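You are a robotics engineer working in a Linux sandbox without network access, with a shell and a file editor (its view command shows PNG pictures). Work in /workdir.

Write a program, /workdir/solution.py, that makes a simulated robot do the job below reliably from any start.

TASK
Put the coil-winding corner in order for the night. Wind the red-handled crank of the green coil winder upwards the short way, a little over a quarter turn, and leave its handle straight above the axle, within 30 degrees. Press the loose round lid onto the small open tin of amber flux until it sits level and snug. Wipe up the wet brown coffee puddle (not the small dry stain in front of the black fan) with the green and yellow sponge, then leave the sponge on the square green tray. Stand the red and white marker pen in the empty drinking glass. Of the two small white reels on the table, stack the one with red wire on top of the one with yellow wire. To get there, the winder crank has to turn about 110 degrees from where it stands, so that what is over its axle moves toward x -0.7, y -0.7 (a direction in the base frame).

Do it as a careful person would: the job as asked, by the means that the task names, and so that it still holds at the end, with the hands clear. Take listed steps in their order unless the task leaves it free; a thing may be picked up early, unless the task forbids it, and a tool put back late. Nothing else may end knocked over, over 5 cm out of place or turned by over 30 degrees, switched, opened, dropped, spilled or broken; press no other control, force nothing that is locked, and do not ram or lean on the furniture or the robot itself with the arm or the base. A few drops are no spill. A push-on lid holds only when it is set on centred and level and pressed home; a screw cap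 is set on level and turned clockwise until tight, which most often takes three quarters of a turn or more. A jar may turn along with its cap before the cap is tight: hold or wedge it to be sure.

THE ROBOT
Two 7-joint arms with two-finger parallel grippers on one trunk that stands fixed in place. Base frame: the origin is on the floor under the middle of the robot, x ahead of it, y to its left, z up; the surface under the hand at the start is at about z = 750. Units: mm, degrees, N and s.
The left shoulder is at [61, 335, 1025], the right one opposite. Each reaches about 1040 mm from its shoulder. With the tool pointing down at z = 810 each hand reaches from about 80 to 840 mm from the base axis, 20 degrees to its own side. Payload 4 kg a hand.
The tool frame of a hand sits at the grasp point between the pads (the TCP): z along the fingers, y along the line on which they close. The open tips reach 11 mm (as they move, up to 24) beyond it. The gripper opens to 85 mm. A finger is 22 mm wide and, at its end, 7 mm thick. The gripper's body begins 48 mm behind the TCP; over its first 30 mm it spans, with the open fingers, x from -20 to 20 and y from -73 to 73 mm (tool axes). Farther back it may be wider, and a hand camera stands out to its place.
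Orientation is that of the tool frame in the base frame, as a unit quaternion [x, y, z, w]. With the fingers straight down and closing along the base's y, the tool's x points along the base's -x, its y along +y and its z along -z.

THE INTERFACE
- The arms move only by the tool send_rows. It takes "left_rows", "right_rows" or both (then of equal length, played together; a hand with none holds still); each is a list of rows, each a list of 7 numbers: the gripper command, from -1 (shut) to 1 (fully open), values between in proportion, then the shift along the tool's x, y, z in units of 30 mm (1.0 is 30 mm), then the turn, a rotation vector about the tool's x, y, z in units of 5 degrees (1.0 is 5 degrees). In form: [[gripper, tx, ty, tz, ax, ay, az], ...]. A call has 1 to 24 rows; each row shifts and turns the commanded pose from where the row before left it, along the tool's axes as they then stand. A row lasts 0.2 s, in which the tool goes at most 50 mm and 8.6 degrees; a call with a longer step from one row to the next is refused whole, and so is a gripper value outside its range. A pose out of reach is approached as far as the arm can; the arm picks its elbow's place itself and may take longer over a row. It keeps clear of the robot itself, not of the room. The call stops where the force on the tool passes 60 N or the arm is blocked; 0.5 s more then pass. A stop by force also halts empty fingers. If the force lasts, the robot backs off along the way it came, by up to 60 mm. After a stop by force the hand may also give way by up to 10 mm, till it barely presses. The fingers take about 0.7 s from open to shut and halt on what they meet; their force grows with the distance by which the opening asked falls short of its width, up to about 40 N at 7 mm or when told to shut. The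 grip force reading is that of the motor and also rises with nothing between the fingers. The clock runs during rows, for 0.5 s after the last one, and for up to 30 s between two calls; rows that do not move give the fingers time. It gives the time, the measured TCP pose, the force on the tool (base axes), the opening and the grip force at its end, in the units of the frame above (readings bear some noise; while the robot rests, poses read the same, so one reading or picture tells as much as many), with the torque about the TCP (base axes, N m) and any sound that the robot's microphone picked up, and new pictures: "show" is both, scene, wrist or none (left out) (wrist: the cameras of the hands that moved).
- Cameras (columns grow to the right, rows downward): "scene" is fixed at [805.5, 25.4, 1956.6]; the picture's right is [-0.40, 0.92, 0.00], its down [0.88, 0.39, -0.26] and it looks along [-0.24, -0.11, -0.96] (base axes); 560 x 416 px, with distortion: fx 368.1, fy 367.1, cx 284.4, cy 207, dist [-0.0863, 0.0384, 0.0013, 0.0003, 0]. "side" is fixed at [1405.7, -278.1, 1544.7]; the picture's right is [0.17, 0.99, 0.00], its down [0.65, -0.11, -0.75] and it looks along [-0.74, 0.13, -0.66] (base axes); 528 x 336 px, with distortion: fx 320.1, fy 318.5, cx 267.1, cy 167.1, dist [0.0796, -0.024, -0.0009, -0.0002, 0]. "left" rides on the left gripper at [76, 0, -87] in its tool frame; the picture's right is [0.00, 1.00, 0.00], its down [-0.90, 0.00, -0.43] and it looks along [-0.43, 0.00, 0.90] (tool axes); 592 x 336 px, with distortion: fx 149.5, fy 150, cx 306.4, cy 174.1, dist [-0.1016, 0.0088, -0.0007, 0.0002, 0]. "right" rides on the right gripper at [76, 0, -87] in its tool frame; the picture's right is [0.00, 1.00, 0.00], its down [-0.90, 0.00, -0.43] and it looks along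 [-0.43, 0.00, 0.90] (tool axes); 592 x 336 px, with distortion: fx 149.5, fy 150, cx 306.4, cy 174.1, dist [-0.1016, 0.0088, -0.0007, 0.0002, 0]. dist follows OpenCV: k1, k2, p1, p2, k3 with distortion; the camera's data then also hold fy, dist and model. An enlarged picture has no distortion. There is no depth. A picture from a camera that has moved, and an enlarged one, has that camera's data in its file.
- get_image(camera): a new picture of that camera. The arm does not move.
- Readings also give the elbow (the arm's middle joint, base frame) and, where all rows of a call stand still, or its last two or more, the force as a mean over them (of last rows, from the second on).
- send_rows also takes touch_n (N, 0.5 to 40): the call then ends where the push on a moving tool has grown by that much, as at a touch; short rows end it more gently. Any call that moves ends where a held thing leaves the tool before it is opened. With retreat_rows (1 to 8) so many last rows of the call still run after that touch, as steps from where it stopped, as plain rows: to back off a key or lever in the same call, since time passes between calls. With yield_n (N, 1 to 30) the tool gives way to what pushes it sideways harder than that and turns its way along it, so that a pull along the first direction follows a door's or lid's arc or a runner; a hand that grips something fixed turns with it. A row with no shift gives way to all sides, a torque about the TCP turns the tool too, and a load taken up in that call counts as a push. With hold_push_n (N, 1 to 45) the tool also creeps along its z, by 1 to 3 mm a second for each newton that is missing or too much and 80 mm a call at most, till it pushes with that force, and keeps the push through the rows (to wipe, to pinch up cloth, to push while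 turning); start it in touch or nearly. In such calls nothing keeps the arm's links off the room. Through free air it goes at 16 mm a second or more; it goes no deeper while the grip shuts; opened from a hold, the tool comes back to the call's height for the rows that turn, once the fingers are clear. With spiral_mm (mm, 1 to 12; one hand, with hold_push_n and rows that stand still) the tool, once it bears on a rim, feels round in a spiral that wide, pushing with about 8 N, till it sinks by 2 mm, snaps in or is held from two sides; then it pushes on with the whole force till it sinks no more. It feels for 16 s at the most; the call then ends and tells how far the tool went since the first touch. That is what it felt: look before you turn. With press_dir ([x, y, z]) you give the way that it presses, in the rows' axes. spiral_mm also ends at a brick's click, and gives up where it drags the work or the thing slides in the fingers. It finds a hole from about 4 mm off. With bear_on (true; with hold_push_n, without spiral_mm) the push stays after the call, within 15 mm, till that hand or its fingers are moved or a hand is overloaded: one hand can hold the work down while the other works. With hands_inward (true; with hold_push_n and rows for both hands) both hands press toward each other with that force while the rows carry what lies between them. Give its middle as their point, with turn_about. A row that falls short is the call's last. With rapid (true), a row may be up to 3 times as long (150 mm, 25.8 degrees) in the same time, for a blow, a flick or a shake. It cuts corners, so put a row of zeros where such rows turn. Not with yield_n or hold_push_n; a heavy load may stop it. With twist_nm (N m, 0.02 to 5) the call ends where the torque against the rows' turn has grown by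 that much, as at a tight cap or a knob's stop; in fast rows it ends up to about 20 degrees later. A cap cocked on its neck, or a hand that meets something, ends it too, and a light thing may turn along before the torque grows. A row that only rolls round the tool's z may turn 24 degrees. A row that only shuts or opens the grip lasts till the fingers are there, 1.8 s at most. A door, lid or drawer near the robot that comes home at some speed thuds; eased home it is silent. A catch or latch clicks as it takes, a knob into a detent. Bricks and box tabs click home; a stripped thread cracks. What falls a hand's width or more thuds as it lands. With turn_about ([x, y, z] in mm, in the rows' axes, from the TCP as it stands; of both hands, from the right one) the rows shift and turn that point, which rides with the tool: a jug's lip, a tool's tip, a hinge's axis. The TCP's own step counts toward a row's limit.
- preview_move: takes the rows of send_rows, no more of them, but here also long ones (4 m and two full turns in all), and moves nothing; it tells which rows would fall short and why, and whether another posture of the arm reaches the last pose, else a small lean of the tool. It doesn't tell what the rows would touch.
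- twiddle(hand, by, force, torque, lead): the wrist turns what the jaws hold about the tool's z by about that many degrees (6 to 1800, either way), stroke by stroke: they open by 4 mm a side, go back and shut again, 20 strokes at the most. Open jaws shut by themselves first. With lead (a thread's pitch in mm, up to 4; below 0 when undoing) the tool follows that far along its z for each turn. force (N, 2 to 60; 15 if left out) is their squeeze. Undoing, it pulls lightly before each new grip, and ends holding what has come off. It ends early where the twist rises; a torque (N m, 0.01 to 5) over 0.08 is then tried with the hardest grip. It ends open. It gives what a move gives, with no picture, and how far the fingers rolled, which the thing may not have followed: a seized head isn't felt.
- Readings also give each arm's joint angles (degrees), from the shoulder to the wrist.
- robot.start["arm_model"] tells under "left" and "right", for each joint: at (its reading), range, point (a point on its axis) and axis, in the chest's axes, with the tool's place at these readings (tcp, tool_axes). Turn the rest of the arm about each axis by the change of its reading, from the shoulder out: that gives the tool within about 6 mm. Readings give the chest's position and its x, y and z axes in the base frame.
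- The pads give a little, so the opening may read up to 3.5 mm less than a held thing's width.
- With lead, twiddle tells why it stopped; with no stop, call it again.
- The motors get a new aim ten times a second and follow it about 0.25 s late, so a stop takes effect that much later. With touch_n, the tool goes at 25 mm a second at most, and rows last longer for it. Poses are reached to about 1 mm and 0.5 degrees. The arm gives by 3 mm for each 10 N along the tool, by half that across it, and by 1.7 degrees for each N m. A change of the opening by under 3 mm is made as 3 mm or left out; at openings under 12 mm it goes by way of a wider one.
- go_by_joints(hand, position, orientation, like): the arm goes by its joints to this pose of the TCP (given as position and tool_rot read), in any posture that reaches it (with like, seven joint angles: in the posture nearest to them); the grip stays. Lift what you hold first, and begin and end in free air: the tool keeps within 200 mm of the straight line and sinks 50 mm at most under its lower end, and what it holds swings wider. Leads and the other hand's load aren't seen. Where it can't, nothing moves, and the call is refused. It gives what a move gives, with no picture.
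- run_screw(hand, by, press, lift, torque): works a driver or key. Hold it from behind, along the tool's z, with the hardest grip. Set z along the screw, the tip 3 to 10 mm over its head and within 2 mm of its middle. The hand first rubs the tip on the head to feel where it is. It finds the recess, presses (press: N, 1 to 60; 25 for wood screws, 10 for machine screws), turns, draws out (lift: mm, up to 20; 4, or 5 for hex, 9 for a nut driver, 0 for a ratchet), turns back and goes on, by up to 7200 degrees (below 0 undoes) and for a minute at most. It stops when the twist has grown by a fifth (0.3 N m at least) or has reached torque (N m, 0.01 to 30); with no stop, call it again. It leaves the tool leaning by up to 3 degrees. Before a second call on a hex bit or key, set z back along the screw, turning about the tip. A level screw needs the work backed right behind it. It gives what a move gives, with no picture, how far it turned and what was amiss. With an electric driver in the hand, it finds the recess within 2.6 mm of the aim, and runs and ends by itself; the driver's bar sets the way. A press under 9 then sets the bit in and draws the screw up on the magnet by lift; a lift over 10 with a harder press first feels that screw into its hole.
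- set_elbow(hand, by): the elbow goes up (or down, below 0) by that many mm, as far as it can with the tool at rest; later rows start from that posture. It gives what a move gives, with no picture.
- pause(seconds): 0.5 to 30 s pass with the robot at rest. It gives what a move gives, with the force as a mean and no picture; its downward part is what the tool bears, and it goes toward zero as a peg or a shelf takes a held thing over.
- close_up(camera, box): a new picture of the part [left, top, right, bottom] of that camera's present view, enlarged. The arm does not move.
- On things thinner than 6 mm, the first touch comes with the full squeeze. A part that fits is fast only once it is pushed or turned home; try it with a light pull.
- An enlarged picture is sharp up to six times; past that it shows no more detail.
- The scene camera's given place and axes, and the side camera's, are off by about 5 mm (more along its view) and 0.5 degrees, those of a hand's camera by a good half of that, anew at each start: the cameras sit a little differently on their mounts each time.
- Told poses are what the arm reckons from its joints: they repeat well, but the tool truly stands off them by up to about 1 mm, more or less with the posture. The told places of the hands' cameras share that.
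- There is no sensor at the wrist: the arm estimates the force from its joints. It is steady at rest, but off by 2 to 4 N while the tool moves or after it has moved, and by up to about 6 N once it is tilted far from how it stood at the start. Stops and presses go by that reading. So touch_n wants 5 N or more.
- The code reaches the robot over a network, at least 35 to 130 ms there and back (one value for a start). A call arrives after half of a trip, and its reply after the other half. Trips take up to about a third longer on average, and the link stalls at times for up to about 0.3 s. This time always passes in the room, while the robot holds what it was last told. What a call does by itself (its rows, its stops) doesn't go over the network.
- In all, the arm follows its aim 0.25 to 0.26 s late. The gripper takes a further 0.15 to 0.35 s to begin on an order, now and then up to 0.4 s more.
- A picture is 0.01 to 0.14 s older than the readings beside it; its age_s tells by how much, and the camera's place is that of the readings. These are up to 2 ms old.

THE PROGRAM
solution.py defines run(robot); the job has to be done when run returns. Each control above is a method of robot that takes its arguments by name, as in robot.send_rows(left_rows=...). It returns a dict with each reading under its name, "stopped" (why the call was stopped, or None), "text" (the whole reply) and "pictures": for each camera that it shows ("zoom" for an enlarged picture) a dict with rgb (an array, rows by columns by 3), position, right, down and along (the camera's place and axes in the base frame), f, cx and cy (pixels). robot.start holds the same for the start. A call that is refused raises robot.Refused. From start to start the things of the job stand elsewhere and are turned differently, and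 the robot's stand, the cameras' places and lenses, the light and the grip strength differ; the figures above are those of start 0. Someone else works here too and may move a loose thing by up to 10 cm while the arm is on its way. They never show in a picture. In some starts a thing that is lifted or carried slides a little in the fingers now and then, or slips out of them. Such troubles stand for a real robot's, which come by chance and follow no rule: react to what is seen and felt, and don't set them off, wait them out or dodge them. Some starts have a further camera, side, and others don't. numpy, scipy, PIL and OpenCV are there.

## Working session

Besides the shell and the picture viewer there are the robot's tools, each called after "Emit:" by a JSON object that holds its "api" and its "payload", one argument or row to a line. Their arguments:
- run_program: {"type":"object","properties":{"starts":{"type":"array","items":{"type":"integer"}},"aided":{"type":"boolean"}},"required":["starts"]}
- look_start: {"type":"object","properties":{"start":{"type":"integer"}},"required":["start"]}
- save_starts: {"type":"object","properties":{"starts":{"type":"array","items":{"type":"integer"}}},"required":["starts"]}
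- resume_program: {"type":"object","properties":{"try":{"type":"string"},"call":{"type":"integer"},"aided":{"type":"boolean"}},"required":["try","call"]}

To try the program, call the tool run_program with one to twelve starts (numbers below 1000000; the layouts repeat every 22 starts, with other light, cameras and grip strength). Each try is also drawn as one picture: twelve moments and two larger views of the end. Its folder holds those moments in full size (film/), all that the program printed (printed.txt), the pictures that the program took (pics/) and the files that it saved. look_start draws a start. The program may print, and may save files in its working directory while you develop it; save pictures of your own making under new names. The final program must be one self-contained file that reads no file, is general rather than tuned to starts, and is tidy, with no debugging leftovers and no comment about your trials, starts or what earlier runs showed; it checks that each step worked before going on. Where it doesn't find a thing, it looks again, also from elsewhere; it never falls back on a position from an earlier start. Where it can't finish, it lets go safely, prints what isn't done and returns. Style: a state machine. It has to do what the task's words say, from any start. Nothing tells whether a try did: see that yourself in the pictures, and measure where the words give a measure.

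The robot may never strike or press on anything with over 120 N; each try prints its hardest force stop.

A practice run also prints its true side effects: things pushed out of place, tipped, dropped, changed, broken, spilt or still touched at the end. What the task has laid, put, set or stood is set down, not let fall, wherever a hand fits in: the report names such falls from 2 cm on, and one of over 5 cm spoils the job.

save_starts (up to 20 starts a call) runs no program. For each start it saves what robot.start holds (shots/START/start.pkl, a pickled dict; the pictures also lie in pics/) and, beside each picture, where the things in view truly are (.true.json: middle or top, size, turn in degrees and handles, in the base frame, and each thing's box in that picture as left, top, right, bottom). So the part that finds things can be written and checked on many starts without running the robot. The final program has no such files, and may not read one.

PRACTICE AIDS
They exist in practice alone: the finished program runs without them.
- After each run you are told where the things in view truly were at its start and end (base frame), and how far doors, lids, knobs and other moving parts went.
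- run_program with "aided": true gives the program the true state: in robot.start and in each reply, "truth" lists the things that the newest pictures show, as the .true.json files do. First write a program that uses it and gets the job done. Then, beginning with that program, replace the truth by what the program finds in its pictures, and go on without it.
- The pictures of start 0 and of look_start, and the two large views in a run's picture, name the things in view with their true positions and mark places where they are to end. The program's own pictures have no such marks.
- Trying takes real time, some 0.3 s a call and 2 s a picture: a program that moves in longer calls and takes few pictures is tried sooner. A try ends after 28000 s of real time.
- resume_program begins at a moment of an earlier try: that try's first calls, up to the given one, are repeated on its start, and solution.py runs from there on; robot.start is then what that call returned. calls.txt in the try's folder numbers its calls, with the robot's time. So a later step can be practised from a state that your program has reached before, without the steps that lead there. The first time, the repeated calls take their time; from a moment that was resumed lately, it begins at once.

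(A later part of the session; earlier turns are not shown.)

View /workdir/view/z.png

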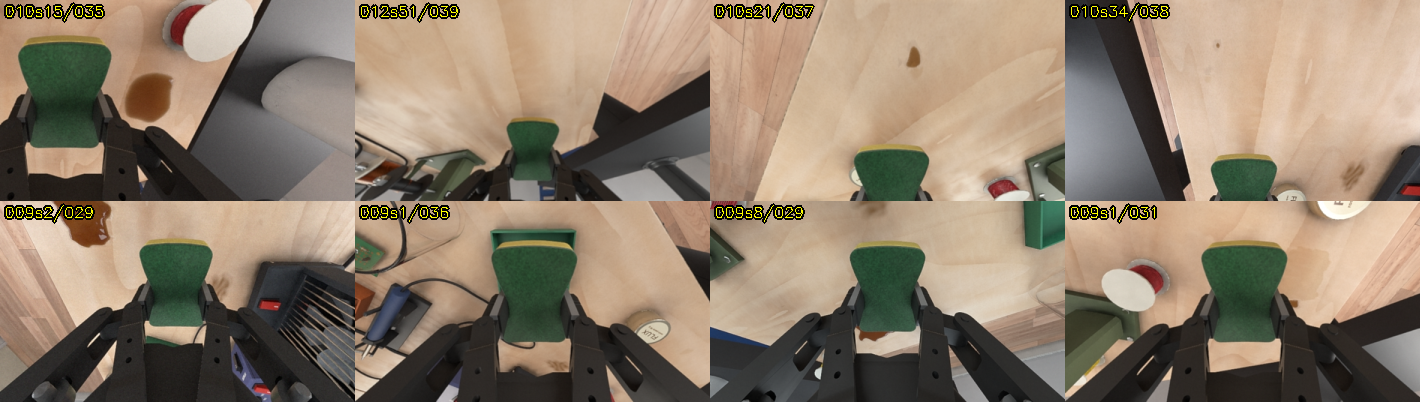

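```bash
cd /workdir; wc -l src/*.py dev/*.py; cat src/00_head.py src/10_geometry.py
```

```text
    15 src/00_head.py
   109 src/10_geometry.py
    86 src/20_arm.py
   254 src/25_hand.py
   197 src/30_things.py
   299 src/40_plans.py
   250 src/45_pictures.py
    74 src/48_looks.py
   323 src/60_job.py
     8 dev/build.py
    27 dev/collect.py
    22 dev/common.py
     9 dev/data.py
     9 dev/js.py
    71 dev/kin.py
    31 dev/lay.py
    14 dev/mosaic.py
    68 dev/pv.py
    24 dev/rect.py
   122 dev/stub.py
    17 dev/t1.py
     9 dev/t2.py
    13 dev/t3.py
    15 dev/t4.py
    21 dev/t5.py
    18 dev/t6.py
    15 dev/t7.py
    19 dev/t8.py
    24 dev/t9.py
    17 dev/t_plan.py
    11 dev/tagsheet.py
    33 dev/truth.py
    75 dev/xp.py
    26 dev/xp2.py
     7 dev/zs.py
  2332 total
"""Puts the coil-winding corner in order: crank up, lid on, puddle wiped, pen in the glass, reels stacked."""
from collections import namedtuple
from dataclasses import dataclass, replace
from enum import Enum, auto
from functools import cached_property
from itertools import combinations, product

import cv2
import numpy as np
from scipy import ndimage, optimize
from scipy.spatial.transform import Rotation

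# Lengths are in mm, angles in degrees, forces in N; places are in the base frame.
TABLE = 750.0
UP = np.array([0.0, 0.0, 1.0])


# ---------------------------------------------------------------- geometry

Pose = namedtuple("Pose", "p R")
POINTING_DOWN = np.diag([-1.0, 1.0, -1.0])


def wrap(angle):
    return (angle + 180.0) % 360.0 - 180.0


def heading(vector):
    return np.degrees(np.arctan2(vector[..., 1], vector[..., 0]))


def level(angle):
    """The level unit vector with this heading."""
    angle = np.radians(angle)
    return np.stack([np.cos(angle), np.sin(angle), np.zeros_like(angle)], -1)


def at_height(place, z):
    return np.array([place[0], place[1], z], float)


def apart(a, b):
    """Distance over the table."""
    return float(np.hypot(a[0] - b[0], a[1] - b[1]))


def turn(axis, angle):
    """Rotation matrices about the x, y or z axis (0, 1, 2), for any array of angles."""
    angle = np.radians(angle)
    i, j = (axis + 1) % 3, (axis + 2) % 3
    matrix = np.zeros(np.shape(angle) + (3, 3))
    matrix[..., axis, axis] = 1.0
    matrix[..., i, i] = matrix[..., j, j] = np.cos(angle)
    matrix[..., j, i] = np.sin(angle)
    matrix[..., i, j] = -np.sin(angle)
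    return matrix


def attitude(yaw, pitch=0.0, roll=0.0):
    """Tool attitude. The camera is on the side away from `yaw`; `pitch` points the fingers toward `yaw`."""
    return turn(2, yaw) @ turn(0, roll) @ turn(1, -np.asarray(pitch, float)) @ POINTING_DOWN


def lean_and_spin(R):
    """Splits an attitude into its lean from straight down (a rotation vector) and its spin."""
    x, y, z = R[:, 2]
    side = np.hypot(x, y)
    lean = np.array([y, -x, 0.0]) * (np.arctan2(side, -z) / max(side, 1e-9))
    upright = Rotation.from_rotvec(-lean).as_matrix() @ R @ POINTING_DOWN
    return lean, heading(upright[:, 0])


def angle_between(a, b):
    return np.degrees(Rotation.from_matrix(a.T @ b).magnitude())


def shifted(pose, by):
    return Pose(pose.p + by, pose.R)


def drawn_back(pose, by):
    return shifted(pose, -by * pose.R[:, 2])


def between(start, goal, step, twist, extra_spin=0.0):
    """Poses on the straight way to `goal`, at most `step` mm and `twist` degrees apart."""
    (lean, spin), (goal_lean, goal_spin) = lean_and_spin(start.R), lean_and_spin(goal.R)
    spin_by = wrap(goal_spin - spin) + extra_spin
    swing = abs(spin_by) + np.degrees(np.linalg.norm(goal_lean - lean))
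    count = int(np.ceil(max(np.linalg.norm(goal.p - start.p) / step, swing / twist) - 1e-6))
    return [Pose(start.p + k * (goal.p - start.p),
                 Rotation.from_rotvec(lean + k * (goal_lean - lean)).as_matrix() @ attitude(spin + k * spin_by))
            for k in np.linspace(0, 1, count + 1)[1:]]


def through(corners, step, twist):
    """Closely spaced poses from the first corner on, through all the others."""
    return [pose for a, b in zip(corners, corners[1:]) for pose in between(a, b, step, twist)]


def placed(pose, points):
    """Points given in the frame of a pose (or of n poses), in the frame around it."""
    return pose.p[..., None, :] + points @ pose.R.swapaxes(-1, -2)


def chained(a, b):
    return Pose(a.p + (a.R @ b.p[..., None])[..., 0], a.R @ b.R)


def inverted(pose):
    R = pose.R.swapaxes(-1, -2)
    return Pose(-(R @ pose.p[..., None])[..., 0], R)


def stacked(poses):
    return Pose(np.array([pose.p for pose in poses]), np.array([pose.R for pose in poses]))


def among(poses, index):
    return Pose(poses.p[index], poses.R[index])


def standing(place, yaw=0.0, z=TABLE):
    return Pose(at_height(place, z), turn(2, yaw))
```

```bash
cd /workdir; cat src/25_hand.py
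```

```text
class Setback(Exception):
    """A step did not work out."""


class Slipped(Setback):
    """What the hand carried has left it."""


class Link:
    """The robot, and the last readings that it sent."""

    def __init__(self, robot):
        self.robot = robot
        self.readings = robot.start

    def call(self, control, **arguments):
        try:
            reply = getattr(self.robot, control)(**arguments)
        except self.robot.Refused as refusal:
            raise Setback(f"{control} was refused: {refusal}") from refusal
        if "left_position" in reply:
            self.readings = reply
        return reply


def fingertip(opening):
    """How far the fingertips reach beyond the TCP: they swing forward as they close."""
    return 10.4 + 57.15 * (np.sqrt(1 - (0.648 - (85 - opening) / 114.3) ** 2) - 0.7616)


PAD_BALLS = 18
SWING_HEIGHT = 1100.0


def hand_balls(opening):
    """The hand and wrist as balls (x, y, z, radius) in the tool frame; the pads come first."""
    tip, half = fingertip(opening), opening / 2
    knuckle = np.array([48 + opening / 13, -64 - opening / 3.5])
    joint = np.array([half + 18, tip - 48])
    pad = [(x, half + 3.5, tip - 4, 4) for x in (-7, 0, 7)]
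    pad += [(x, half + 6.5, tip - back, 7) for x in (-4.5, 4.5) for back in (13, 23, 33)]
    link = [(0, *(joint + k * (knuckle - joint)), 14) for k in (0, 0.33, 0.66, 1)]
    link += [(x, half + 2, tip - 45, 8) for x in (-12, 12)]
    link += [(0, 22, -68, 21), (0, 12, -92, 30), (58, 24, -155, 25)]
    mirror = np.array([1, -1, 1, 1])
    body = [(0, 0, -68, 21), (-40, 0, -94, 20), (-40, 0, -112, 20), (81, 0, -98, 23), (55, 0, -114, 14)]
    body += [(0, 0, z, 40) for z in range(-120, -290, -27)] + [(0, 0, -310, 52)]
    return np.vstack([pad, pad * mirror, link, link * mirror, body])


@dataclass
class Load:
    """What a hand carries, and the pose that it has in the tool frame."""
    name: str
    pose: Pose


class Hand:
    """One arm with its gripper."""

    def __init__(self, link, side):
        start = link.robot.start
        self.link, self.side = link, side
        self.linkage = Linkage(start["arm_model"][side], start["chest position"])
        self.opening = self.width
        self.load = None
        self.heard = ""

    def reading(self, name):
        return np.array(self.link.readings[f"{self.side}_{name}"], float)

    @property
    def pose(self):
        return Pose(self.reading("position"), Rotation.from_quat(self.reading("tool_rot")).as_matrix())

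    @property
    def joints(self):
        return self.reading("joint angles")

    @property
    def width(self):
        return float(self.reading("grip_width"))

    def is_at(self, pose, within):
        return np.linalg.norm(self.pose.p - pose.p) < within and angle_between(self.pose.R, pose.R) < 0.6 * within

    def rows(self, poses):
        grip = float(np.clip(self.opening / 42.5 - 1, -1, 1))
        here, rows = self.pose, []
        for pose in poses:
            shift = here.R.T @ (pose.p - here.p) / 30
            twist = Rotation.from_matrix(here.R.T @ pose.R).as_rotvec(degrees=True) / 5
            rows.append([grip, *shift.tolist(), *twist.tolist()])
            here = pose
        return rows

    def path(self, goals, step):
        return through([self.pose, *goals], step, 7.0)

    def play(self, poses, **options):
        """Goes through closely spaced poses. Returns whether the move was stopped on its way."""
        rows, self.heard = self.rows(poses), ""
        for first in range(0, len(rows), 24):
            reply = self.link.call("send_rows", **{f"{self.side}_rows": rows[first:first + 24]}, **options)
            self.heard += reply["text"].partition("heard:")[2].partition("\n")[0]
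            self.check_load()
            if reply["stopped"]:
                return True
        return False

    def check_load(self):
        if self.load and not KINDS[self.load.name].held_at(self.width, self.reading("finger_force")):
            name, self.load = self.load.name, None
            raise Slipped(f"the {name} slipped out of the fingers")

    def move(self, *goals, step=25.0, within=2.5):
        """Goes through free air, and makes up for what it falls short by."""
        for _ in range(3):
            if len(goals) == 1 and self.is_at(goals[0], within):
                return
            if self.play(self.path(goals, step)):
                raise Setback(f"the {self.side} hand met something")
            goals = goals[-1:]
        if not self.is_at(goals[0], 8.0):
            raise Setback(f"the {self.side} hand fell short")

    def feel(self, *goals, force=7.0, step=4.0):
        """Goes slowly until it arrives or touches something. Returns whether it touched."""
        return self.play(self.path(goals, step), touch_n=force)

    def set_opening(self, opening):
        self.opening = opening
        for _ in range(2):
            if not self.play([self.pose]):
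                break

    def reaches(self, poses):
        """Whether the robot says that the arm can follow these closely spaced poses."""
        if not poses:
            return True
        keep = np.unique(np.linspace(0, len(poses) - 1, 24).round().astype(int))
        rows = self.rows([poses[i] for i in keep])
        return "fall short" not in self.link.call("preview_move", **{f"{self.side}_rows": rows})["text"]

    def follows(self, poses):
        """Whether the arm can follow these poses from its present posture, well inside its joints' ranges."""
        q, strain = self.linkage.postures(*stacked([self.pose] + poses))
        unlike = np.abs(q[0] - self.joints)[:, 3:].max(-1)
        alive = unlike < unlike.min() + 15
        for before, after, easy in zip(q, q[1:], strain[1:] < 6):
            alive = (np.abs(before[alive][:, None] - after).max(-1) < 50).any(0) & easy
        return bool(alive.any())

    def raised(self, pose, height):
        """This pose brought up to a height, and drawn toward the shoulder as far as the arm needs for that."""
        p = at_height(pose.p, max(pose.p[2], height))
        x, y, z = p - self.linkage.hand * pose.R[:, 2] - self.linkage.shoulder
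        out, longest = np.hypot(x, y), self.linkage.upper + self.linkage.fore - 15
        if p[2] > pose.p[2]:
            p -= np.array([x, y, 0]) / out * max(0, out - np.sqrt(max(longest ** 2 - z ** 2, 0)))
        return Pose(p, pose.R)

    def travel(self, way, posture, room):
        """Goes to the first pose of `way`, arriving in a posture that can go on along it."""
        route = self.route(way, posture, room)
        if route is None:
            self.change_posture(way[0], posture, room)
            route = self.route(way, posture, room)
        if route is None:
            raise Setback(f"there is no clear way for the {self.side} hand")
        if self.play(route):
            raise Setback(f"the {self.side} hand met something")
        self.move(way[0])

    def route(self, way, posture, room):
        """A route to the first pose of `way` that is clear and within reach, or None.

        It stays as low as it can, so that a thing that slips does not fall far.
        """
        here, goal, step = self.pose, way[0], 28.0 if self.load else 42.0
        if self.joints[1] < 0:
            return None
        onward = through(way, step, 7.5)
        for height in (0, 900, 1000):
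            up, over = self.raised(here, height), self.raised(goal, height)
            for crossing in self.crossings(up, over, posture):
                corners = [here, *self.lifted_clear([up] + through([up, *crossing, over], step / 1.5, 7.0), room), goal]
                poses = through(corners, step, 7.5)
                if self.is_clear(corners, room) and self.follows(poses + onward) and self.reaches(poses + onward):
                    return poses
        return None

    def lifted_clear(self, poses, room):
        """These poses, each raised as little as takes it well over all that is in the way."""
        p, R = stacked(poses)
        lifts = np.arange(0.0, 330.0, 15.0)
        gaps = room.travel_gap(Pose(p + lifts[:, None, None] * UP, R), self.width, self.load)
        wanted = np.minimum(self.gap_by_ends(p, gaps[:, [0, -1]].min(0)), 20 if self.load else 32)
        needed = np.where(gaps < wanted - 1, lifts[:, None] + 15, 0).max(0)
        steps = np.abs(np.arange(len(p)) - np.arange(len(p))[:, None])
        heights = (np.where(needed > 0, p[:, 2] + needed, 0) - 18 * np.maximum(steps - 1, 0)).max(1)
        return [self.raised(pose, height) for pose, height in zip(poses, heights)]

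    @staticmethod
    def gap_by_ends(places, end_gaps):
        """The gap that a route can be asked to keep, which may narrow toward its ends to theirs."""
        return (end_gaps + 0.15 * np.linalg.norm(places[:, None, :2] - places[[0, -1], :2], axis=-1)).min(1)

    def crossings(self, start, goal, posture):
        """Poses to pass between two others: none, those of a spin the long way round, or those of an even
        change of all joints."""
        yield []
        spin = wrap(lean_and_spin(goal.R)[1] - lean_and_spin(start.R)[1])
        yield between(start, goal, 1000.0, 60.0, -np.copysign(360.0, spin))[:-1]
        first, last = self.linkage.posture_like(start, self.joints), self.linkage.posture_like(goal, posture)
        if first is not None and last is not None:
            count = int(np.abs(last - first).max() / 6) + 2
            yield [self.linkage.tool_pose(joints) for joints in np.linspace(first, last, count)[1:-1]]

    def is_clear(self, corners, room):
        poses = stacked(corners[:1] + through(corners, 12.0, 4.0))
        gaps = room.travel_gap(poses, self.width, self.load)
        return bool((gaps > np.minimum(0.5 * self.gap_by_ends(poses.p, gaps[[0, -1]].clip(None, 14)), 12) - 2).all())

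    def change_posture(self, goal, posture, room):
        """Goes by the joints, high over the table, to a place above `goal` and a posture like this one."""
        corners = [self.pose, self.raised(self.pose, SWING_HEIGHT)]
        if not self.is_clear(corners, room):
            raise Setback(f"the {self.side} hand has no room to rise")
        self.play(through(corners, 30.0, 7.5))
        if self.pose.p[2] < SWING_HEIGHT - 60:
            raise Setback(f"the {self.side} hand cannot rise")
        lean, spin = lean_and_spin(goal.R)
        for share in (1.0, 0.7, 0.4, 0.0):
            R = Rotation.from_rotvec(share * lean).as_matrix() @ attitude(spin)
            over = self.raised(Pose(goal.p, R), SWING_HEIGHT)
            like = self.linkage.posture_like(over, posture)
            if like is not None and np.abs(like - posture).max() < 120:
                self.link.call("go_by_joints", hand=self.side, position=over.p.tolist(), like=like.tolist(),
                               orientation=Rotation.from_matrix(over.R).as_quat().tolist())
                self.check_load()
                return

    def effort(self, postures, start=None):
        """The cost of changing to these postures; bending the wrist over to its other side counts extra."""
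        start = self.joints if start is None else start
        return np.abs(postures - start).max(-1) / 200 + 1.5 * (postures[..., 5] * start[5] < 0)

    def easiest(self, poses):
        """For each of n poses, the posture for it and the cost of getting there."""
        q, strain = self.linkage.best_postures([poses])
        return q, strain + self.effort(q)
```

```bash
cd /workdir; cat src/30_things.py
```

```text
# ---------------------------------------------------------------- the things and the room between them

Solid = namedtuple("Solid", "centre R half round")
Grip = namedtuple("Grip", "pose cost")


def block(low, high):
    low, high = np.array(low, float), np.array(high, float)
    return Solid((low + high) / 2, np.eye(3), (high - low) / 2, False)


def drum(centre, radius, length, axis=2):
    return Solid(np.array(centre, float), np.roll(np.eye(3), axis + 1, 0), np.array([radius, radius, length / 2]), True)


def solid_at(pose, solid):
    return solid._replace(centre=pose.p + pose.R @ solid.centre, R=pose.R @ solid.R)


def solid_distance(solid, points):
    local = np.abs((points - solid.centre) @ solid.R)
    if solid.round:
        over = np.stack([np.hypot(local[..., 0], local[..., 1]), local[..., 2]], -1) - solid.half[1:]
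    else:
        over = local - solid.half
    return np.linalg.norm(np.maximum(over, 0), axis=-1) + np.minimum(over.max(-1), 0)


def hidden_by(solids, eye, points, margin=0.0):
    """Which points these solids, grown by a margin, hide from an eye."""
    hidden = np.zeros(points.shape[:-1], bool)
    for solid in solids:
        start, way, half = (points - solid.centre) @ solid.R, (eye - points) @ solid.R + 1e-9, solid.half + margin
        low, high = (-half - start) / way, (half - start) / way
        enter, leave = np.minimum(low, high).max(-1), np.maximum(low, high).min(-1)
        if solid.round:
            a, b, c = ((u * v)[..., :2].sum(-1) for u, v in ((way, way), (way, start), (start, start)))
            root = np.sqrt(np.maximum(b * b - a * (c - half[0] ** 2), 0))
            enter, leave = np.maximum(enter, (-b - root) / a), np.minimum(leave, (-b + root) / a)
        hidden |= np.maximum(enter, 0) < np.minimum(leave, 1)
    return hidden


def solid_points(solid):
    """Points on the edges of a solid, at most some 20 mm apart."""
    x, y, z = (np.linspace(-half, half, int(half / 10) + 2) for half in solid.half)
    if solid.round:
        ring = solid.half[0] * level(np.linspace(0, 360, int(solid.half[0] / 3) + 4, endpoint=False))
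        local = (ring + z[:, None, None] * UP).reshape(-1, 3)
    else:
        local = np.stack(np.meshgrid(x, y, z), -1).reshape(-1, 3)
        local = local[(np.abs(local) > solid.half - 0.01).sum(1) >= 2]
    return solid.centre + local @ solid.R.T


def grip_at(point, R, width, past, cost):
    """The tool's pose when the fingers, shut to `width`, reach `past` mm beyond `point`."""
    return Grip(Pose(np.array(point) + R[:, 2] * (past - fingertip(width)), R), cost)


def low_grip(point, R, width, lowest, cost):
    """A grip that reaches as far past `point` as keeps the fingers' lowest corner at the height `lowest`."""
    droop = 11 * abs(R[2, 0]) + (width / 2 + 9) * abs(R[2, 1])
    return grip_at(point, R, width, (point[2] - droop - lowest) / -R[2, 2], cost)


@dataclass
class Kind:
    """A thing's shape, in a frame at the middle of its foot, and how it is held."""
    solids: list
    width: float = 0.0
    opening: float = 0.0
    squeeze: float = 0.0
    release: float = 0.0
    alike: tuple = tuple(range(0, 360, 15))
    grips: tuple = ()

    @cached_property
    def height(self):
        return self.points[:, 2].max()

    @cached_property
    def points(self):
        return np.vstack([solid_points(solid) for solid in self.solids])

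    def held_at(self, width, force):
        return self.width - 9 < width < self.width + 6 and force > 2


AXLE_HEIGHT, CRANK_RADIUS, HANDLE_OUT = 95.0, 53.0, 70.0
GLASS_FLOOR, TRAY_FLOOR, PEN_LENGTH, PEN_RADIUS = 12.0, 2.0, 135.0, 9.0

REEL = Kind([drum((0, 0, 18), 29, 36)], 58, 72, 44, 72, tuple(range(0, 360, 10)), tuple(
    grip_at((0, 0, 35), attitude(0, pitch), 58, past, (pitch / 35) ** 2 + (24 - past) / 14)
    for pitch in range(-70, 51, 10) for past in (24, 11) if past == 24 or abs(pitch) >= 30))
KINDS = {
    # The winder's frame lies under its axle: x along the base plate, y along the axle toward the crank.
    "winder": Kind([block((-45, -40, 0), (150, 40, 11)), block((-29, -26, 0), (39, 26, 127)),
                    drum((0, -49, AXLE_HEIGHT), 28, 4, 1), drum((0, -93, AXLE_HEIGHT), 28, 4, 1),
                    drum((0, -31, AXLE_HEIGHT), 10, 146, 1),
                    drum((120, -75, 62), 31, 58, 1), drum((120, -70, 62), 11, 88, 1),
                    block((110, -40, 0), (130, -30, 72)), drum((60, -70, 97), 5, 120, 0)], alike=(0,)),
    "lid": Kind([drum((0, 0, 4.5), 29, 9)], 58, 74, 44, 74, grips=tuple(
        low_grip((0, 0, 6), attitude(0, pitch), 58, 1.2, (pitch / 8) ** 2) for pitch in (0, 8, -8, 16, -16))),
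    "tin": Kind([drum((0, 0, 11), 27, 22)]),
    "sponge": Kind([block((-45, -30, 0), (45, 30, 32))], 46, 80, 44, 72, (0, 180), tuple(
        low_grip((x, 0, 22), attitude(0, pitch), 46, 11, (pitch / 18) ** 2 + (x / 12) ** 2)
        for pitch in (0, 12, -12, 24, -24) for x in (0, -16, 16))),
    "tray": Kind([block((-50, -50, 0), (50, 50, 20))], alike=(0, 90, 180, 270)),
    # The pen is held near its -x end, so that its +x end goes into the glass.
    "pen": Kind([drum((0, 0, PEN_RADIUS), PEN_RADIUS, PEN_LENGTH, 0)], 17, 36, 0, 50, (0, 180), tuple(
        low_grip((-44, 0, PEN_RADIUS), attitude(yaw, pitch, roll), 17, 1.2, (pitch / 45) ** 2 + (roll / 7) ** 2)
        for yaw in (0, 180) for pitch in range(-45, 46, 15) for roll in (0, 7, -7, 14, -14, 20, -20))),
    "glass": Kind([drum((0, 0, 46), 40, 92)]),
    "red reel": REEL,
    "yellow reel": REEL,
}


def handle_place(crank):
    """The middle of the crank's handle in the winder's frame; `crank` is its angle from straight up toward +x."""
    angle = np.radians(crank)
    return np.array([CRANK_RADIUS * np.sin(angle), HANDLE_OUT, AXLE_HEIGHT + CRANK_RADIUS * np.cos(angle)])


def crank_angle(winder, handle):
    x, _, z = (handle - winder.p) @ winder.R
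    return np.degrees(np.arctan2(x, z - AXLE_HEIGHT))


def crank_solids(crank):
    about_axle = Pose(AXLE_HEIGHT * UP, turn(1, crank))
    return [solid_at(about_axle, block((-8, 33, -8), (8, 41, CRANK_RADIUS + 8))),
            drum(handle_place(crank), 9, 58, 1)]


class Room:
    """What the hands have to keep clear of: some solids, the clutter on the bench, and the table."""

    def __init__(self, solids, clutter):
        self.solids, self.clutter = solids, clutter

    def distance(self, points):
        nearest = self.clutter.distance(points)
        low, high = points.reshape(-1, 3).min(0), points.reshape(-1, 3).max(0)
        for solid in self.solids:
            if np.linalg.norm(solid.centre - np.clip(solid.centre, low, high)) < np.linalg.norm(solid.half) + 80:
                nearest = np.minimum(nearest, solid_distance(solid, points))
        return nearest

    def hand_gap(self, poses, opening):
        """For each tool pose, the smallest gap around the hand. Only the pads may come close to the table."""
        balls = hand_balls(opening)
        points = placed(poses, balls[:, :3])
        gaps = self.distance(points)
        gaps[..., PAD_BALLS:] = np.minimum(gaps[..., PAD_BALLS:], points[..., PAD_BALLS:, 2] - TABLE)
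        return (gaps - balls[:, 3]).min(-1)

    def load_gap(self, poses, load):
        return self.distance(placed(chained(poses, load.pose), KINDS[load.name].points)).min(-1)

    def travel_gap(self, poses, opening, load):
        """The smallest gap around hand and load, the table included."""
        gaps = np.minimum(self.hand_gap(poses, opening), poses.p[..., 2] - 18 - TABLE)
        if load:
            lowest = placed(chained(poses, load.pose), KINDS[load.name].points)[..., 2].min(-1)
            gaps = np.minimum(gaps, np.minimum(self.load_gap(poses, load), lowest + 5 - TABLE))
        return gaps


class Bench:
    """What is known about where the things are."""

    def __init__(self, shoulders):
        self.poses = {}
        self.last_seen = {}
        self.crank = None
        self.wet = np.zeros((0, 3))
        self.clutter = None
        self.arm_bases = [drum(at_height(shoulder, 900), 60, 360) for shoulder in shoulders]

    def solids(self, name):
        own = KINDS[name].solids + (crank_solids(self.crank) if name == "winder" else [])
        return [solid_at(self.poses[name], solid) for solid in own]

    def landmarks(self, name):
        """The points of a thing that a camera should see."""
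        if name == "winder":
            return solid_points(self.solids(name)[-1])
        points = placed(self.poses[name], KINDS[name].points)
        return points[points[:, 2] > points[:, 2].max() - 8]

    def room(self, *without):
        solids = [solid for name in self.poses if name not in without for solid in self.solids(name)]
        return Room(solids + self.arm_bases, self.clutter)
```

```bash
cd /workdir; cat src/40_plans.py
```

```text
# ---------------------------------------------------------------- plans

@dataclass
class Visit:
    """A working pose, with the ways (offsets from it, outward) for the empty and for the loaded hand."""
    hand: Hand
    goal: Pose
    load: Load
    empty_way: np.ndarray
    loaded_way: np.ndarray
    posture: np.ndarray
    cost: float

    def way_out(self, loaded):
        return [shifted(self.goal, offset) for offset in (self.loaded_way if loaded else self.empty_way)]

    def way_in(self, loaded):
        return self.way_out(loaded)[::-1] + [self.goal]

    def short_of_goal(self, loaded, by):
        """The way in, ending this far before the goal or at its last corner."""
        *way, corner, _ = self.way_in(loaded)
        last_leg = corner.p - self.goal.p
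        return way + [corner, shifted(self.goal, last_leg * min(1.0, by / np.linalg.norm(last_leg)))]


def tightness(gap):
    """The cost of a gap: none if it is wide, and rising steeply as it closes."""
    return np.where(gap > -1, (np.maximum(20 - gap, 0) / 11) ** 2 + np.maximum(5 - gap, 0) * 1.5, np.inf)


def filled_in(way, step=14.0):
    corners = np.vstack([np.zeros(3), way])
    return np.vstack([np.linspace(a, b, int(np.linalg.norm(b - a) / step) + 2) for a, b in zip(corners, corners[1:])])


def ways_out(R, rise, loaded, sideways):
    """Ways to leave a working pose, with their costs. Open fingers can only slide along the thing between them."""
    ways = [([rise * UP], 0.0 if loaded else 0.3)]
    if not loaded or sideways:
        ways.append(([-rise * R[:, 2]], 0.3 if loaded else 0.0))
    if sideways:
        along_pads = heading(R[:, 1]) + 90
        for angle in (range(0, 360, 45) if loaded else (0, 180)):
            for length in (62, 105):
                out = length * level(along_pads + angle) + 7 * UP
                ways.append(([7 * UP, out, out + (rise - 7) * UP], length / 80))
    return [(np.array(way), cost) for way, cost in ways]


class Stop:
    """A place where a thing is taken or left: the poses that it may have there, and what is in the way."""

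    def __init__(self, name, poses, hand_room, load_room, rise, sideways=False, opening=None):
        self.name, self.kind, self.poses = name, KINDS[name], poses
        self.hand_room, self.load_room = hand_room, load_room
        self.rise, self.sideways = rise, sideways
        self.opening = opening or self.kind.opening

    def rough_costs(self, hand, grip):
        """The tool poses for this grip, with costs that leave out the ways in and out."""
        goals = chained(self.poses, grip)
        costs = hand.linkage.best_postures([goals])[1]
        fit = np.isfinite(costs)
        if fit.any():
            costs[fit] += tightness(self.hand_room.hand_gap(among(goals, fit), self.opening))
        return goals, costs

    def best_visit(self, hand, grip, start=None):
        goals, costs = self.rough_costs(hand, grip)
        best = None
        for i in costs.argsort():
            if not costs[i] < (best.cost if best else np.inf):
                break
            visit = self.visit(hand, among(goals, i), Load(self.name, inverted(grip)), start)
            if np.isfinite(visit.cost) and (best is None or visit.cost < best.cost):
                best = visit
        return best

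    def visit(self, hand, goal, load, start):
        empty_way, empty_cost = self.best_way(hand, goal, None)
        loaded_way, loaded_cost = self.best_way(hand, goal, load)
        stations = [stacked([shifted(goal, offset)]) for offset in (empty_way[-1], 0, loaded_way[-1])]
        (posture,), (strain,) = hand.linkage.best_postures(stations)
        cost = strain + empty_cost + loaded_cost / 2 + hand.effort(posture, start)
        return Visit(hand, goal, load, empty_way, loaded_way, posture, cost)

    def corrected(self, visit, load):
        """The same visit, after a small change in where the thing lies or in how it is held."""
        goals = chained(self.poses, inverted(load.pose))
        nearest = np.einsum("nij,ij->n", goals.R, visit.goal.R).argmax()
        return replace(visit, goal=among(goals, nearest), load=load)

    def best_way(self, hand, goal, load):
        ways = ways_out(goal.R, self.rise if load else 90.0, bool(load), self.sideways)
        ends = stacked([shifted(goal, way[-1]) for way, _ in ways])
        costs = hand.linkage.best_postures([ends])[1] / 4
        for i, (way, cost) in enumerate(ways):
            if np.isfinite(costs[i]):
                poses = Pose(goal.p + filled_in([*way, way[-1] + 90 * UP]), goal.R)
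                gap = self.hand_room.hand_gap(poses, self.kind.width if load else self.opening).min()
                if load:
                    # A load may stand close to its neighbours; it only must not come closer still.
                    gaps = self.load_room.load_gap(poses, load)
                    gap = min(gap, gaps.min() + max(0.0, 8 - gaps[0]))
                costs[i] += cost + tightness(gap)
        return ways[costs.argmin()][0], costs.min()


def plan_transfer(hands, source, target, on_the_way=()):
    """Chooses the hand and the grip that suit both ends, and the stops between. Returns the visit that takes the thing."""
    options = []
    for hand in hands:
        for grip in source.kind.grips:
            bound = grip.cost + source.rough_costs(hand, grip.pose)[1].min()
            if np.isfinite(bound):
                extra = sum(min(stop.rough_costs(hand, grip.pose)[1].min(), 15.0) for stop in on_the_way)
                options.append((bound + extra + target.rough_costs(hand, grip.pose)[1].min(), hand, grip, extra))
    best, best_cost = None, np.inf
    for bound, hand, grip, extra in sorted(options, key=lambda option: option[0]):
        if not bound < best_cost:
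            break
        take = source.best_visit(hand, grip.pose)
        leave = take and target.best_visit(hand, grip.pose, take.posture)
        if leave:
            cost = grip.cost + extra + take.cost + leave.cost
            if cost < best_cost:
                best, best_cost = take, cost
    return best


def turned_alike(name, pose):
    """All poses in which the thing would lie there just the same."""
    turns = turn(2, np.array(KINDS[name].alike, float))
    return Pose(np.tile(pose.p, (len(turns), 1)), pose.R @ turns)


def source_stop(bench, name):
    room = bench.room(name)
    return Stop(name, turned_alike(name, bench.poses[name]), room, room, 24.0, sideways=True)


HOMES = {"lid": "tin", "sponge": "tray", "pen": "glass", "red reel": "yellow reel"}


def home_stop(bench, name):
    """Where the job wants this thing."""
    home = HOMES[name]
    pose = bench.poses[home]
    load_room = bench.room(name, home)
    if name == "sponge":
        poses = turned_alike(home, shifted(pose, TRAY_FLOOR * UP))
        return Stop(name, poses, load_room, load_room, 45.0, opening=KINDS[name].release)
    if name == "pen":
        upright = Pose(np.array([-PEN_RADIUS, 0, GLASS_FLOOR + PEN_LENGTH / 2]), turn(1, 90.0))
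        return Stop(name, chained(turned_alike(home, pose), upright), bench.room(name), load_room, 105.0, opening=KINDS[name].release)
    poses = turned_alike(home, shifted(pose, KINDS[home].height * UP))
    return Stop(name, poses, load_room, load_room, 22.0, sideways=name == "red reel")


def wiping_stops(bench):
    """The sponge on the far and on the near side of the wet places."""
    room, turns = bench.room("sponge"), turn(2, np.arange(0.0, 360.0, 30.0))
    rim = bench.wet[[bench.wet[:, 0].argmin(), bench.wet[:, 0].argmax()]] if len(bench.wet) else []
    return [Stop("sponge", Pose(np.tile(place, (len(turns), 1)), turns), room, room, 24.0, opening=46.0) for place in rim]


def free_stop(bench, name, near):
    """Places for setting a thing down for a while: well clear of all else, and between things that stand on the table."""
    room = bench.room(name)
    known = np.array([pose.p for pose in bench.poses.values()] + [bench.last_seen[name].p])
    spots = np.array([at_height(a + k * (b - a), TABLE) for a, b in combinations(known, 2) for k in (0, 0.3, 0.5, 0.7, 1)])
    reach = np.hypot(*KINDS[name].points[:, :2].T).max()
    gaps = np.min([room.distance(spots + z * UP) for z in (15, 60, 110)], 0) - reach
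    if len(bench.wet):
        gaps = np.minimum(gaps, np.linalg.norm(spots[:, None] - bench.wet, axis=-1).min(1) - reach)
    costs = np.maximum(45 - gaps, 0) / 10 + np.linalg.norm(spots - near, axis=1) / 200
    turns = turn(2, np.arange(0.0, 360.0, 30.0))
    poses = stacked([Pose(spot, R) for spot in spots[costs.argsort()[:6]] for R in turns])
    return Stop(name, poses, room, room, 24.0)


def handle_grip(bench, grip, crank):
    """The tool's pose when it holds the crank's handle at this angle; the hand keeps its attitude all the way."""
    return chained(bench.poses["winder"], shifted(grip, handle_place(crank)))


def crank_arc(bench, grip, step):
    """The way to the top, and a little beyond it, as the handle lags behind the fingers."""
    angles = np.linspace(bench.crank, -4.0 * np.sign(bench.crank), int(abs(bench.crank) / step) + 2)
    return [handle_grip(bench, grip, angle) for angle in angles]


CRANK_OPENING = 45.0


def plan_crank(hands, bench):
    """Chooses the hand and its grip on the handle. Returns them with the posture to arrive in, or None."""
    room = Room(bench.room("winder").solids + [solid_at(bench.poses["winder"], s) for s in KINDS["winder"].solids],
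                bench.clutter)
    options = []
    for yaw, pitch, roll in product((-90, 90), (0, 12, -12, 24, -24), range(-45, 46, 15)):
        R = turn(1, roll) @ attitude(yaw, pitch)
        grip = grip_at((0, 4, 0), R, 18, 11, (pitch / 15) ** 2 + (roll / 25) ** 2 + (yaw > 0))
        arc = crank_arc(bench, grip.pose, 25.0)
        way = [drawn_back(arc[0], 90)] + arc + [drawn_back(arc[-1], 70)]
        cost = grip.cost + tightness(room.hand_gap(stacked(way), CRANK_OPENING).min())
        for hand in hands:
            (posture,), (strain,) = hand.linkage.best_postures([stacked([pose]) for pose in way])
            options.append((cost + strain + hand.effort(posture), hand, grip.pose, posture))
    cost, *plan = min(options, key=lambda option: option[0])
    return plan if np.isfinite(cost) else None


Stroke = namedtuple("Stroke", "start end posture missed")


def plan_stroke(hand, bench, wet):
    """The straight stroke of the held sponge, across its length, that best passes over the wet places, or None."""
    room, grip = bench.room("sponge"), inverted(hand.load.pose)
    middle = at_height(wet.mean(0), TABLE)
    across = np.arange(-120.0, 121.0, 8.0)
    best, best_worth = None, -np.inf
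    for R in turn(2, np.arange(0.0, 360.0, 15.0)):
        x, y, _ = ((wet - middle) @ R).T
        if not np.isfinite(hand.easiest(stacked([chained(Pose(middle, R), grip)]))[1][0]):
            continue
        for lane in np.arange(-50.0, 51.0, 10.0):
            under = np.clip((45 - np.abs(x - lane)) / 12, 0, 1)
            if not under.any():
                continue
            spots = across[(across > y[under > 0].min() - 42) & (across < y[under > 0].max() + 42)]
            poses = chained(Pose(middle + lane * R[:, 0] + spots[:, None] * R[:, 1], R), grip)
            free = room.travel_gap(shifted(poses, 20 * UP), hand.width, None) > 8
            runs, count = ndimage.label(free & (room.load_gap(poses, hand.load) > 7))
            for run in (np.flatnonzero(runs == k + 1) for k in range(count)):
                rubbed = np.minimum(spots[run[-1]], y + 30) - np.maximum(spots[run[0]], y - 30)
                wiped = under * np.clip(rubbed / 40, 0, 1)
                worth = 10 * wiped.mean() + 0.02 * np.min(45 - np.abs(x - lane)).clip(0, 25)
                if wiped.max() > 0.2 and worth > best_worth:
                    ends = [Pose(poses.p[i], poses.R) for i in (run[0], run[-1])]
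                    stations = [stacked([pose]) for pose in (shifted(ends[0], 60 * UP), *ends)]
                    (posture,), (strain,) = hand.linkage.best_postures(stations)
                    worth -= 0.3 * strain + 0.6 * hand.effort(posture)
                    if worth > best_worth:
                        best, best_worth = Stroke(*ends, posture, wet[wiped < 0.8]), worth
    return best


CAMERA_MOUNT = np.array([76.0, 0.0, -87.0])
# Where a thing that is looked at may be, in the tool frame.
VIEW_SPOTS = np.array([(x, y, z) for z in (55, 90, 130, 180, 240)
                       for x, y in ((0, 0), (35, 0), (70, 0), (100, 0), (-40, 0), (-40, 110), (-40, -110))], float)
Vantage = namedtuple("Vantage", "hand pose posture")


def hidden_by_balls(balls, eye, points):
    """Which points these balls (x, y, z, radius) hide from an eye."""
    length = np.linalg.norm(points - eye, axis=-1, keepdims=True)
    rays, centres = (points - eye) / length, balls[:, :3] - eye
    along = rays @ centres.T
    nearest = np.clip(along, 0, length)
    return ((centres ** 2).sum(1) + nearest * (nearest - 2 * along) < balls[:, 3] ** 2).any(-1)


def hidden_by_hand(eye, points, opening, load):
    """Which points (tool frame) the fingers, or what they hold, hide from the hand's camera at `eye`."""
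    balls = hand_balls(opening) + [0, 0, 0, 1]
    held = [solid_at(load.pose, solid) for solid in KINDS[load.name].solids] if load else []
    return hidden_by_balls(balls[balls[:, 2] > -80], eye, points) | hidden_by(held, eye, points, 2.0)


def plan_view(hands, bench, name, points, attitudes=None):
    """A pose from which a hand's camera has a close and free view of these points of a thing."""
    if attitudes is None:
        attitudes = np.array([attitude(yaw, pitch) for pitch in (0, 20, -20, 40) for yaw in range(0, 360, 30)])
    options = []
    for hand in hands:
        carried = [hand.load.name] if hand.load else []
        room, blinds = bench.room(*carried), bench.room(name, *carried).solids
        for spot in VIEW_SPOTS:
            poses = Pose(points.mean(0) - attitudes @ spot, attitudes)
            postures, costs = hand.easiest(poses)
            costs += (spot[2] / 35 if hand.load else abs(spot[2] - 90) / 80) + np.hypot(*spot[:2]) / 100 + 3 * (1 + attitudes[:, 2, 2])
            costs += tightness(room.travel_gap(poses, hand.width, hand.load) - (5 if hand.load else 15))
            options += [(costs[i], hand, among(poses, i), postures[i], blinds) for i in np.flatnonzero(np.isfinite(costs))]
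    best, best_cost = None, np.inf
    for cost, hand, pose, posture, blinds in sorted(options, key=lambda option: option[0]):
        if cost >= best_cost:
            break
        hidden = hidden_by_hand(CAMERA_MOUNT, (points - pose.p) @ pose.R, hand.width, hand.load)
        cost += 12 * np.mean(hidden | hidden_by(blinds, pose.p + pose.R @ CAMERA_MOUNT, points))
        if cost < best_cost:
            best, best_cost = Vantage(hand, pose, posture), cost
    if best is None:
        raise Setback(f"no camera gets a view of the {name}")
    return best
```

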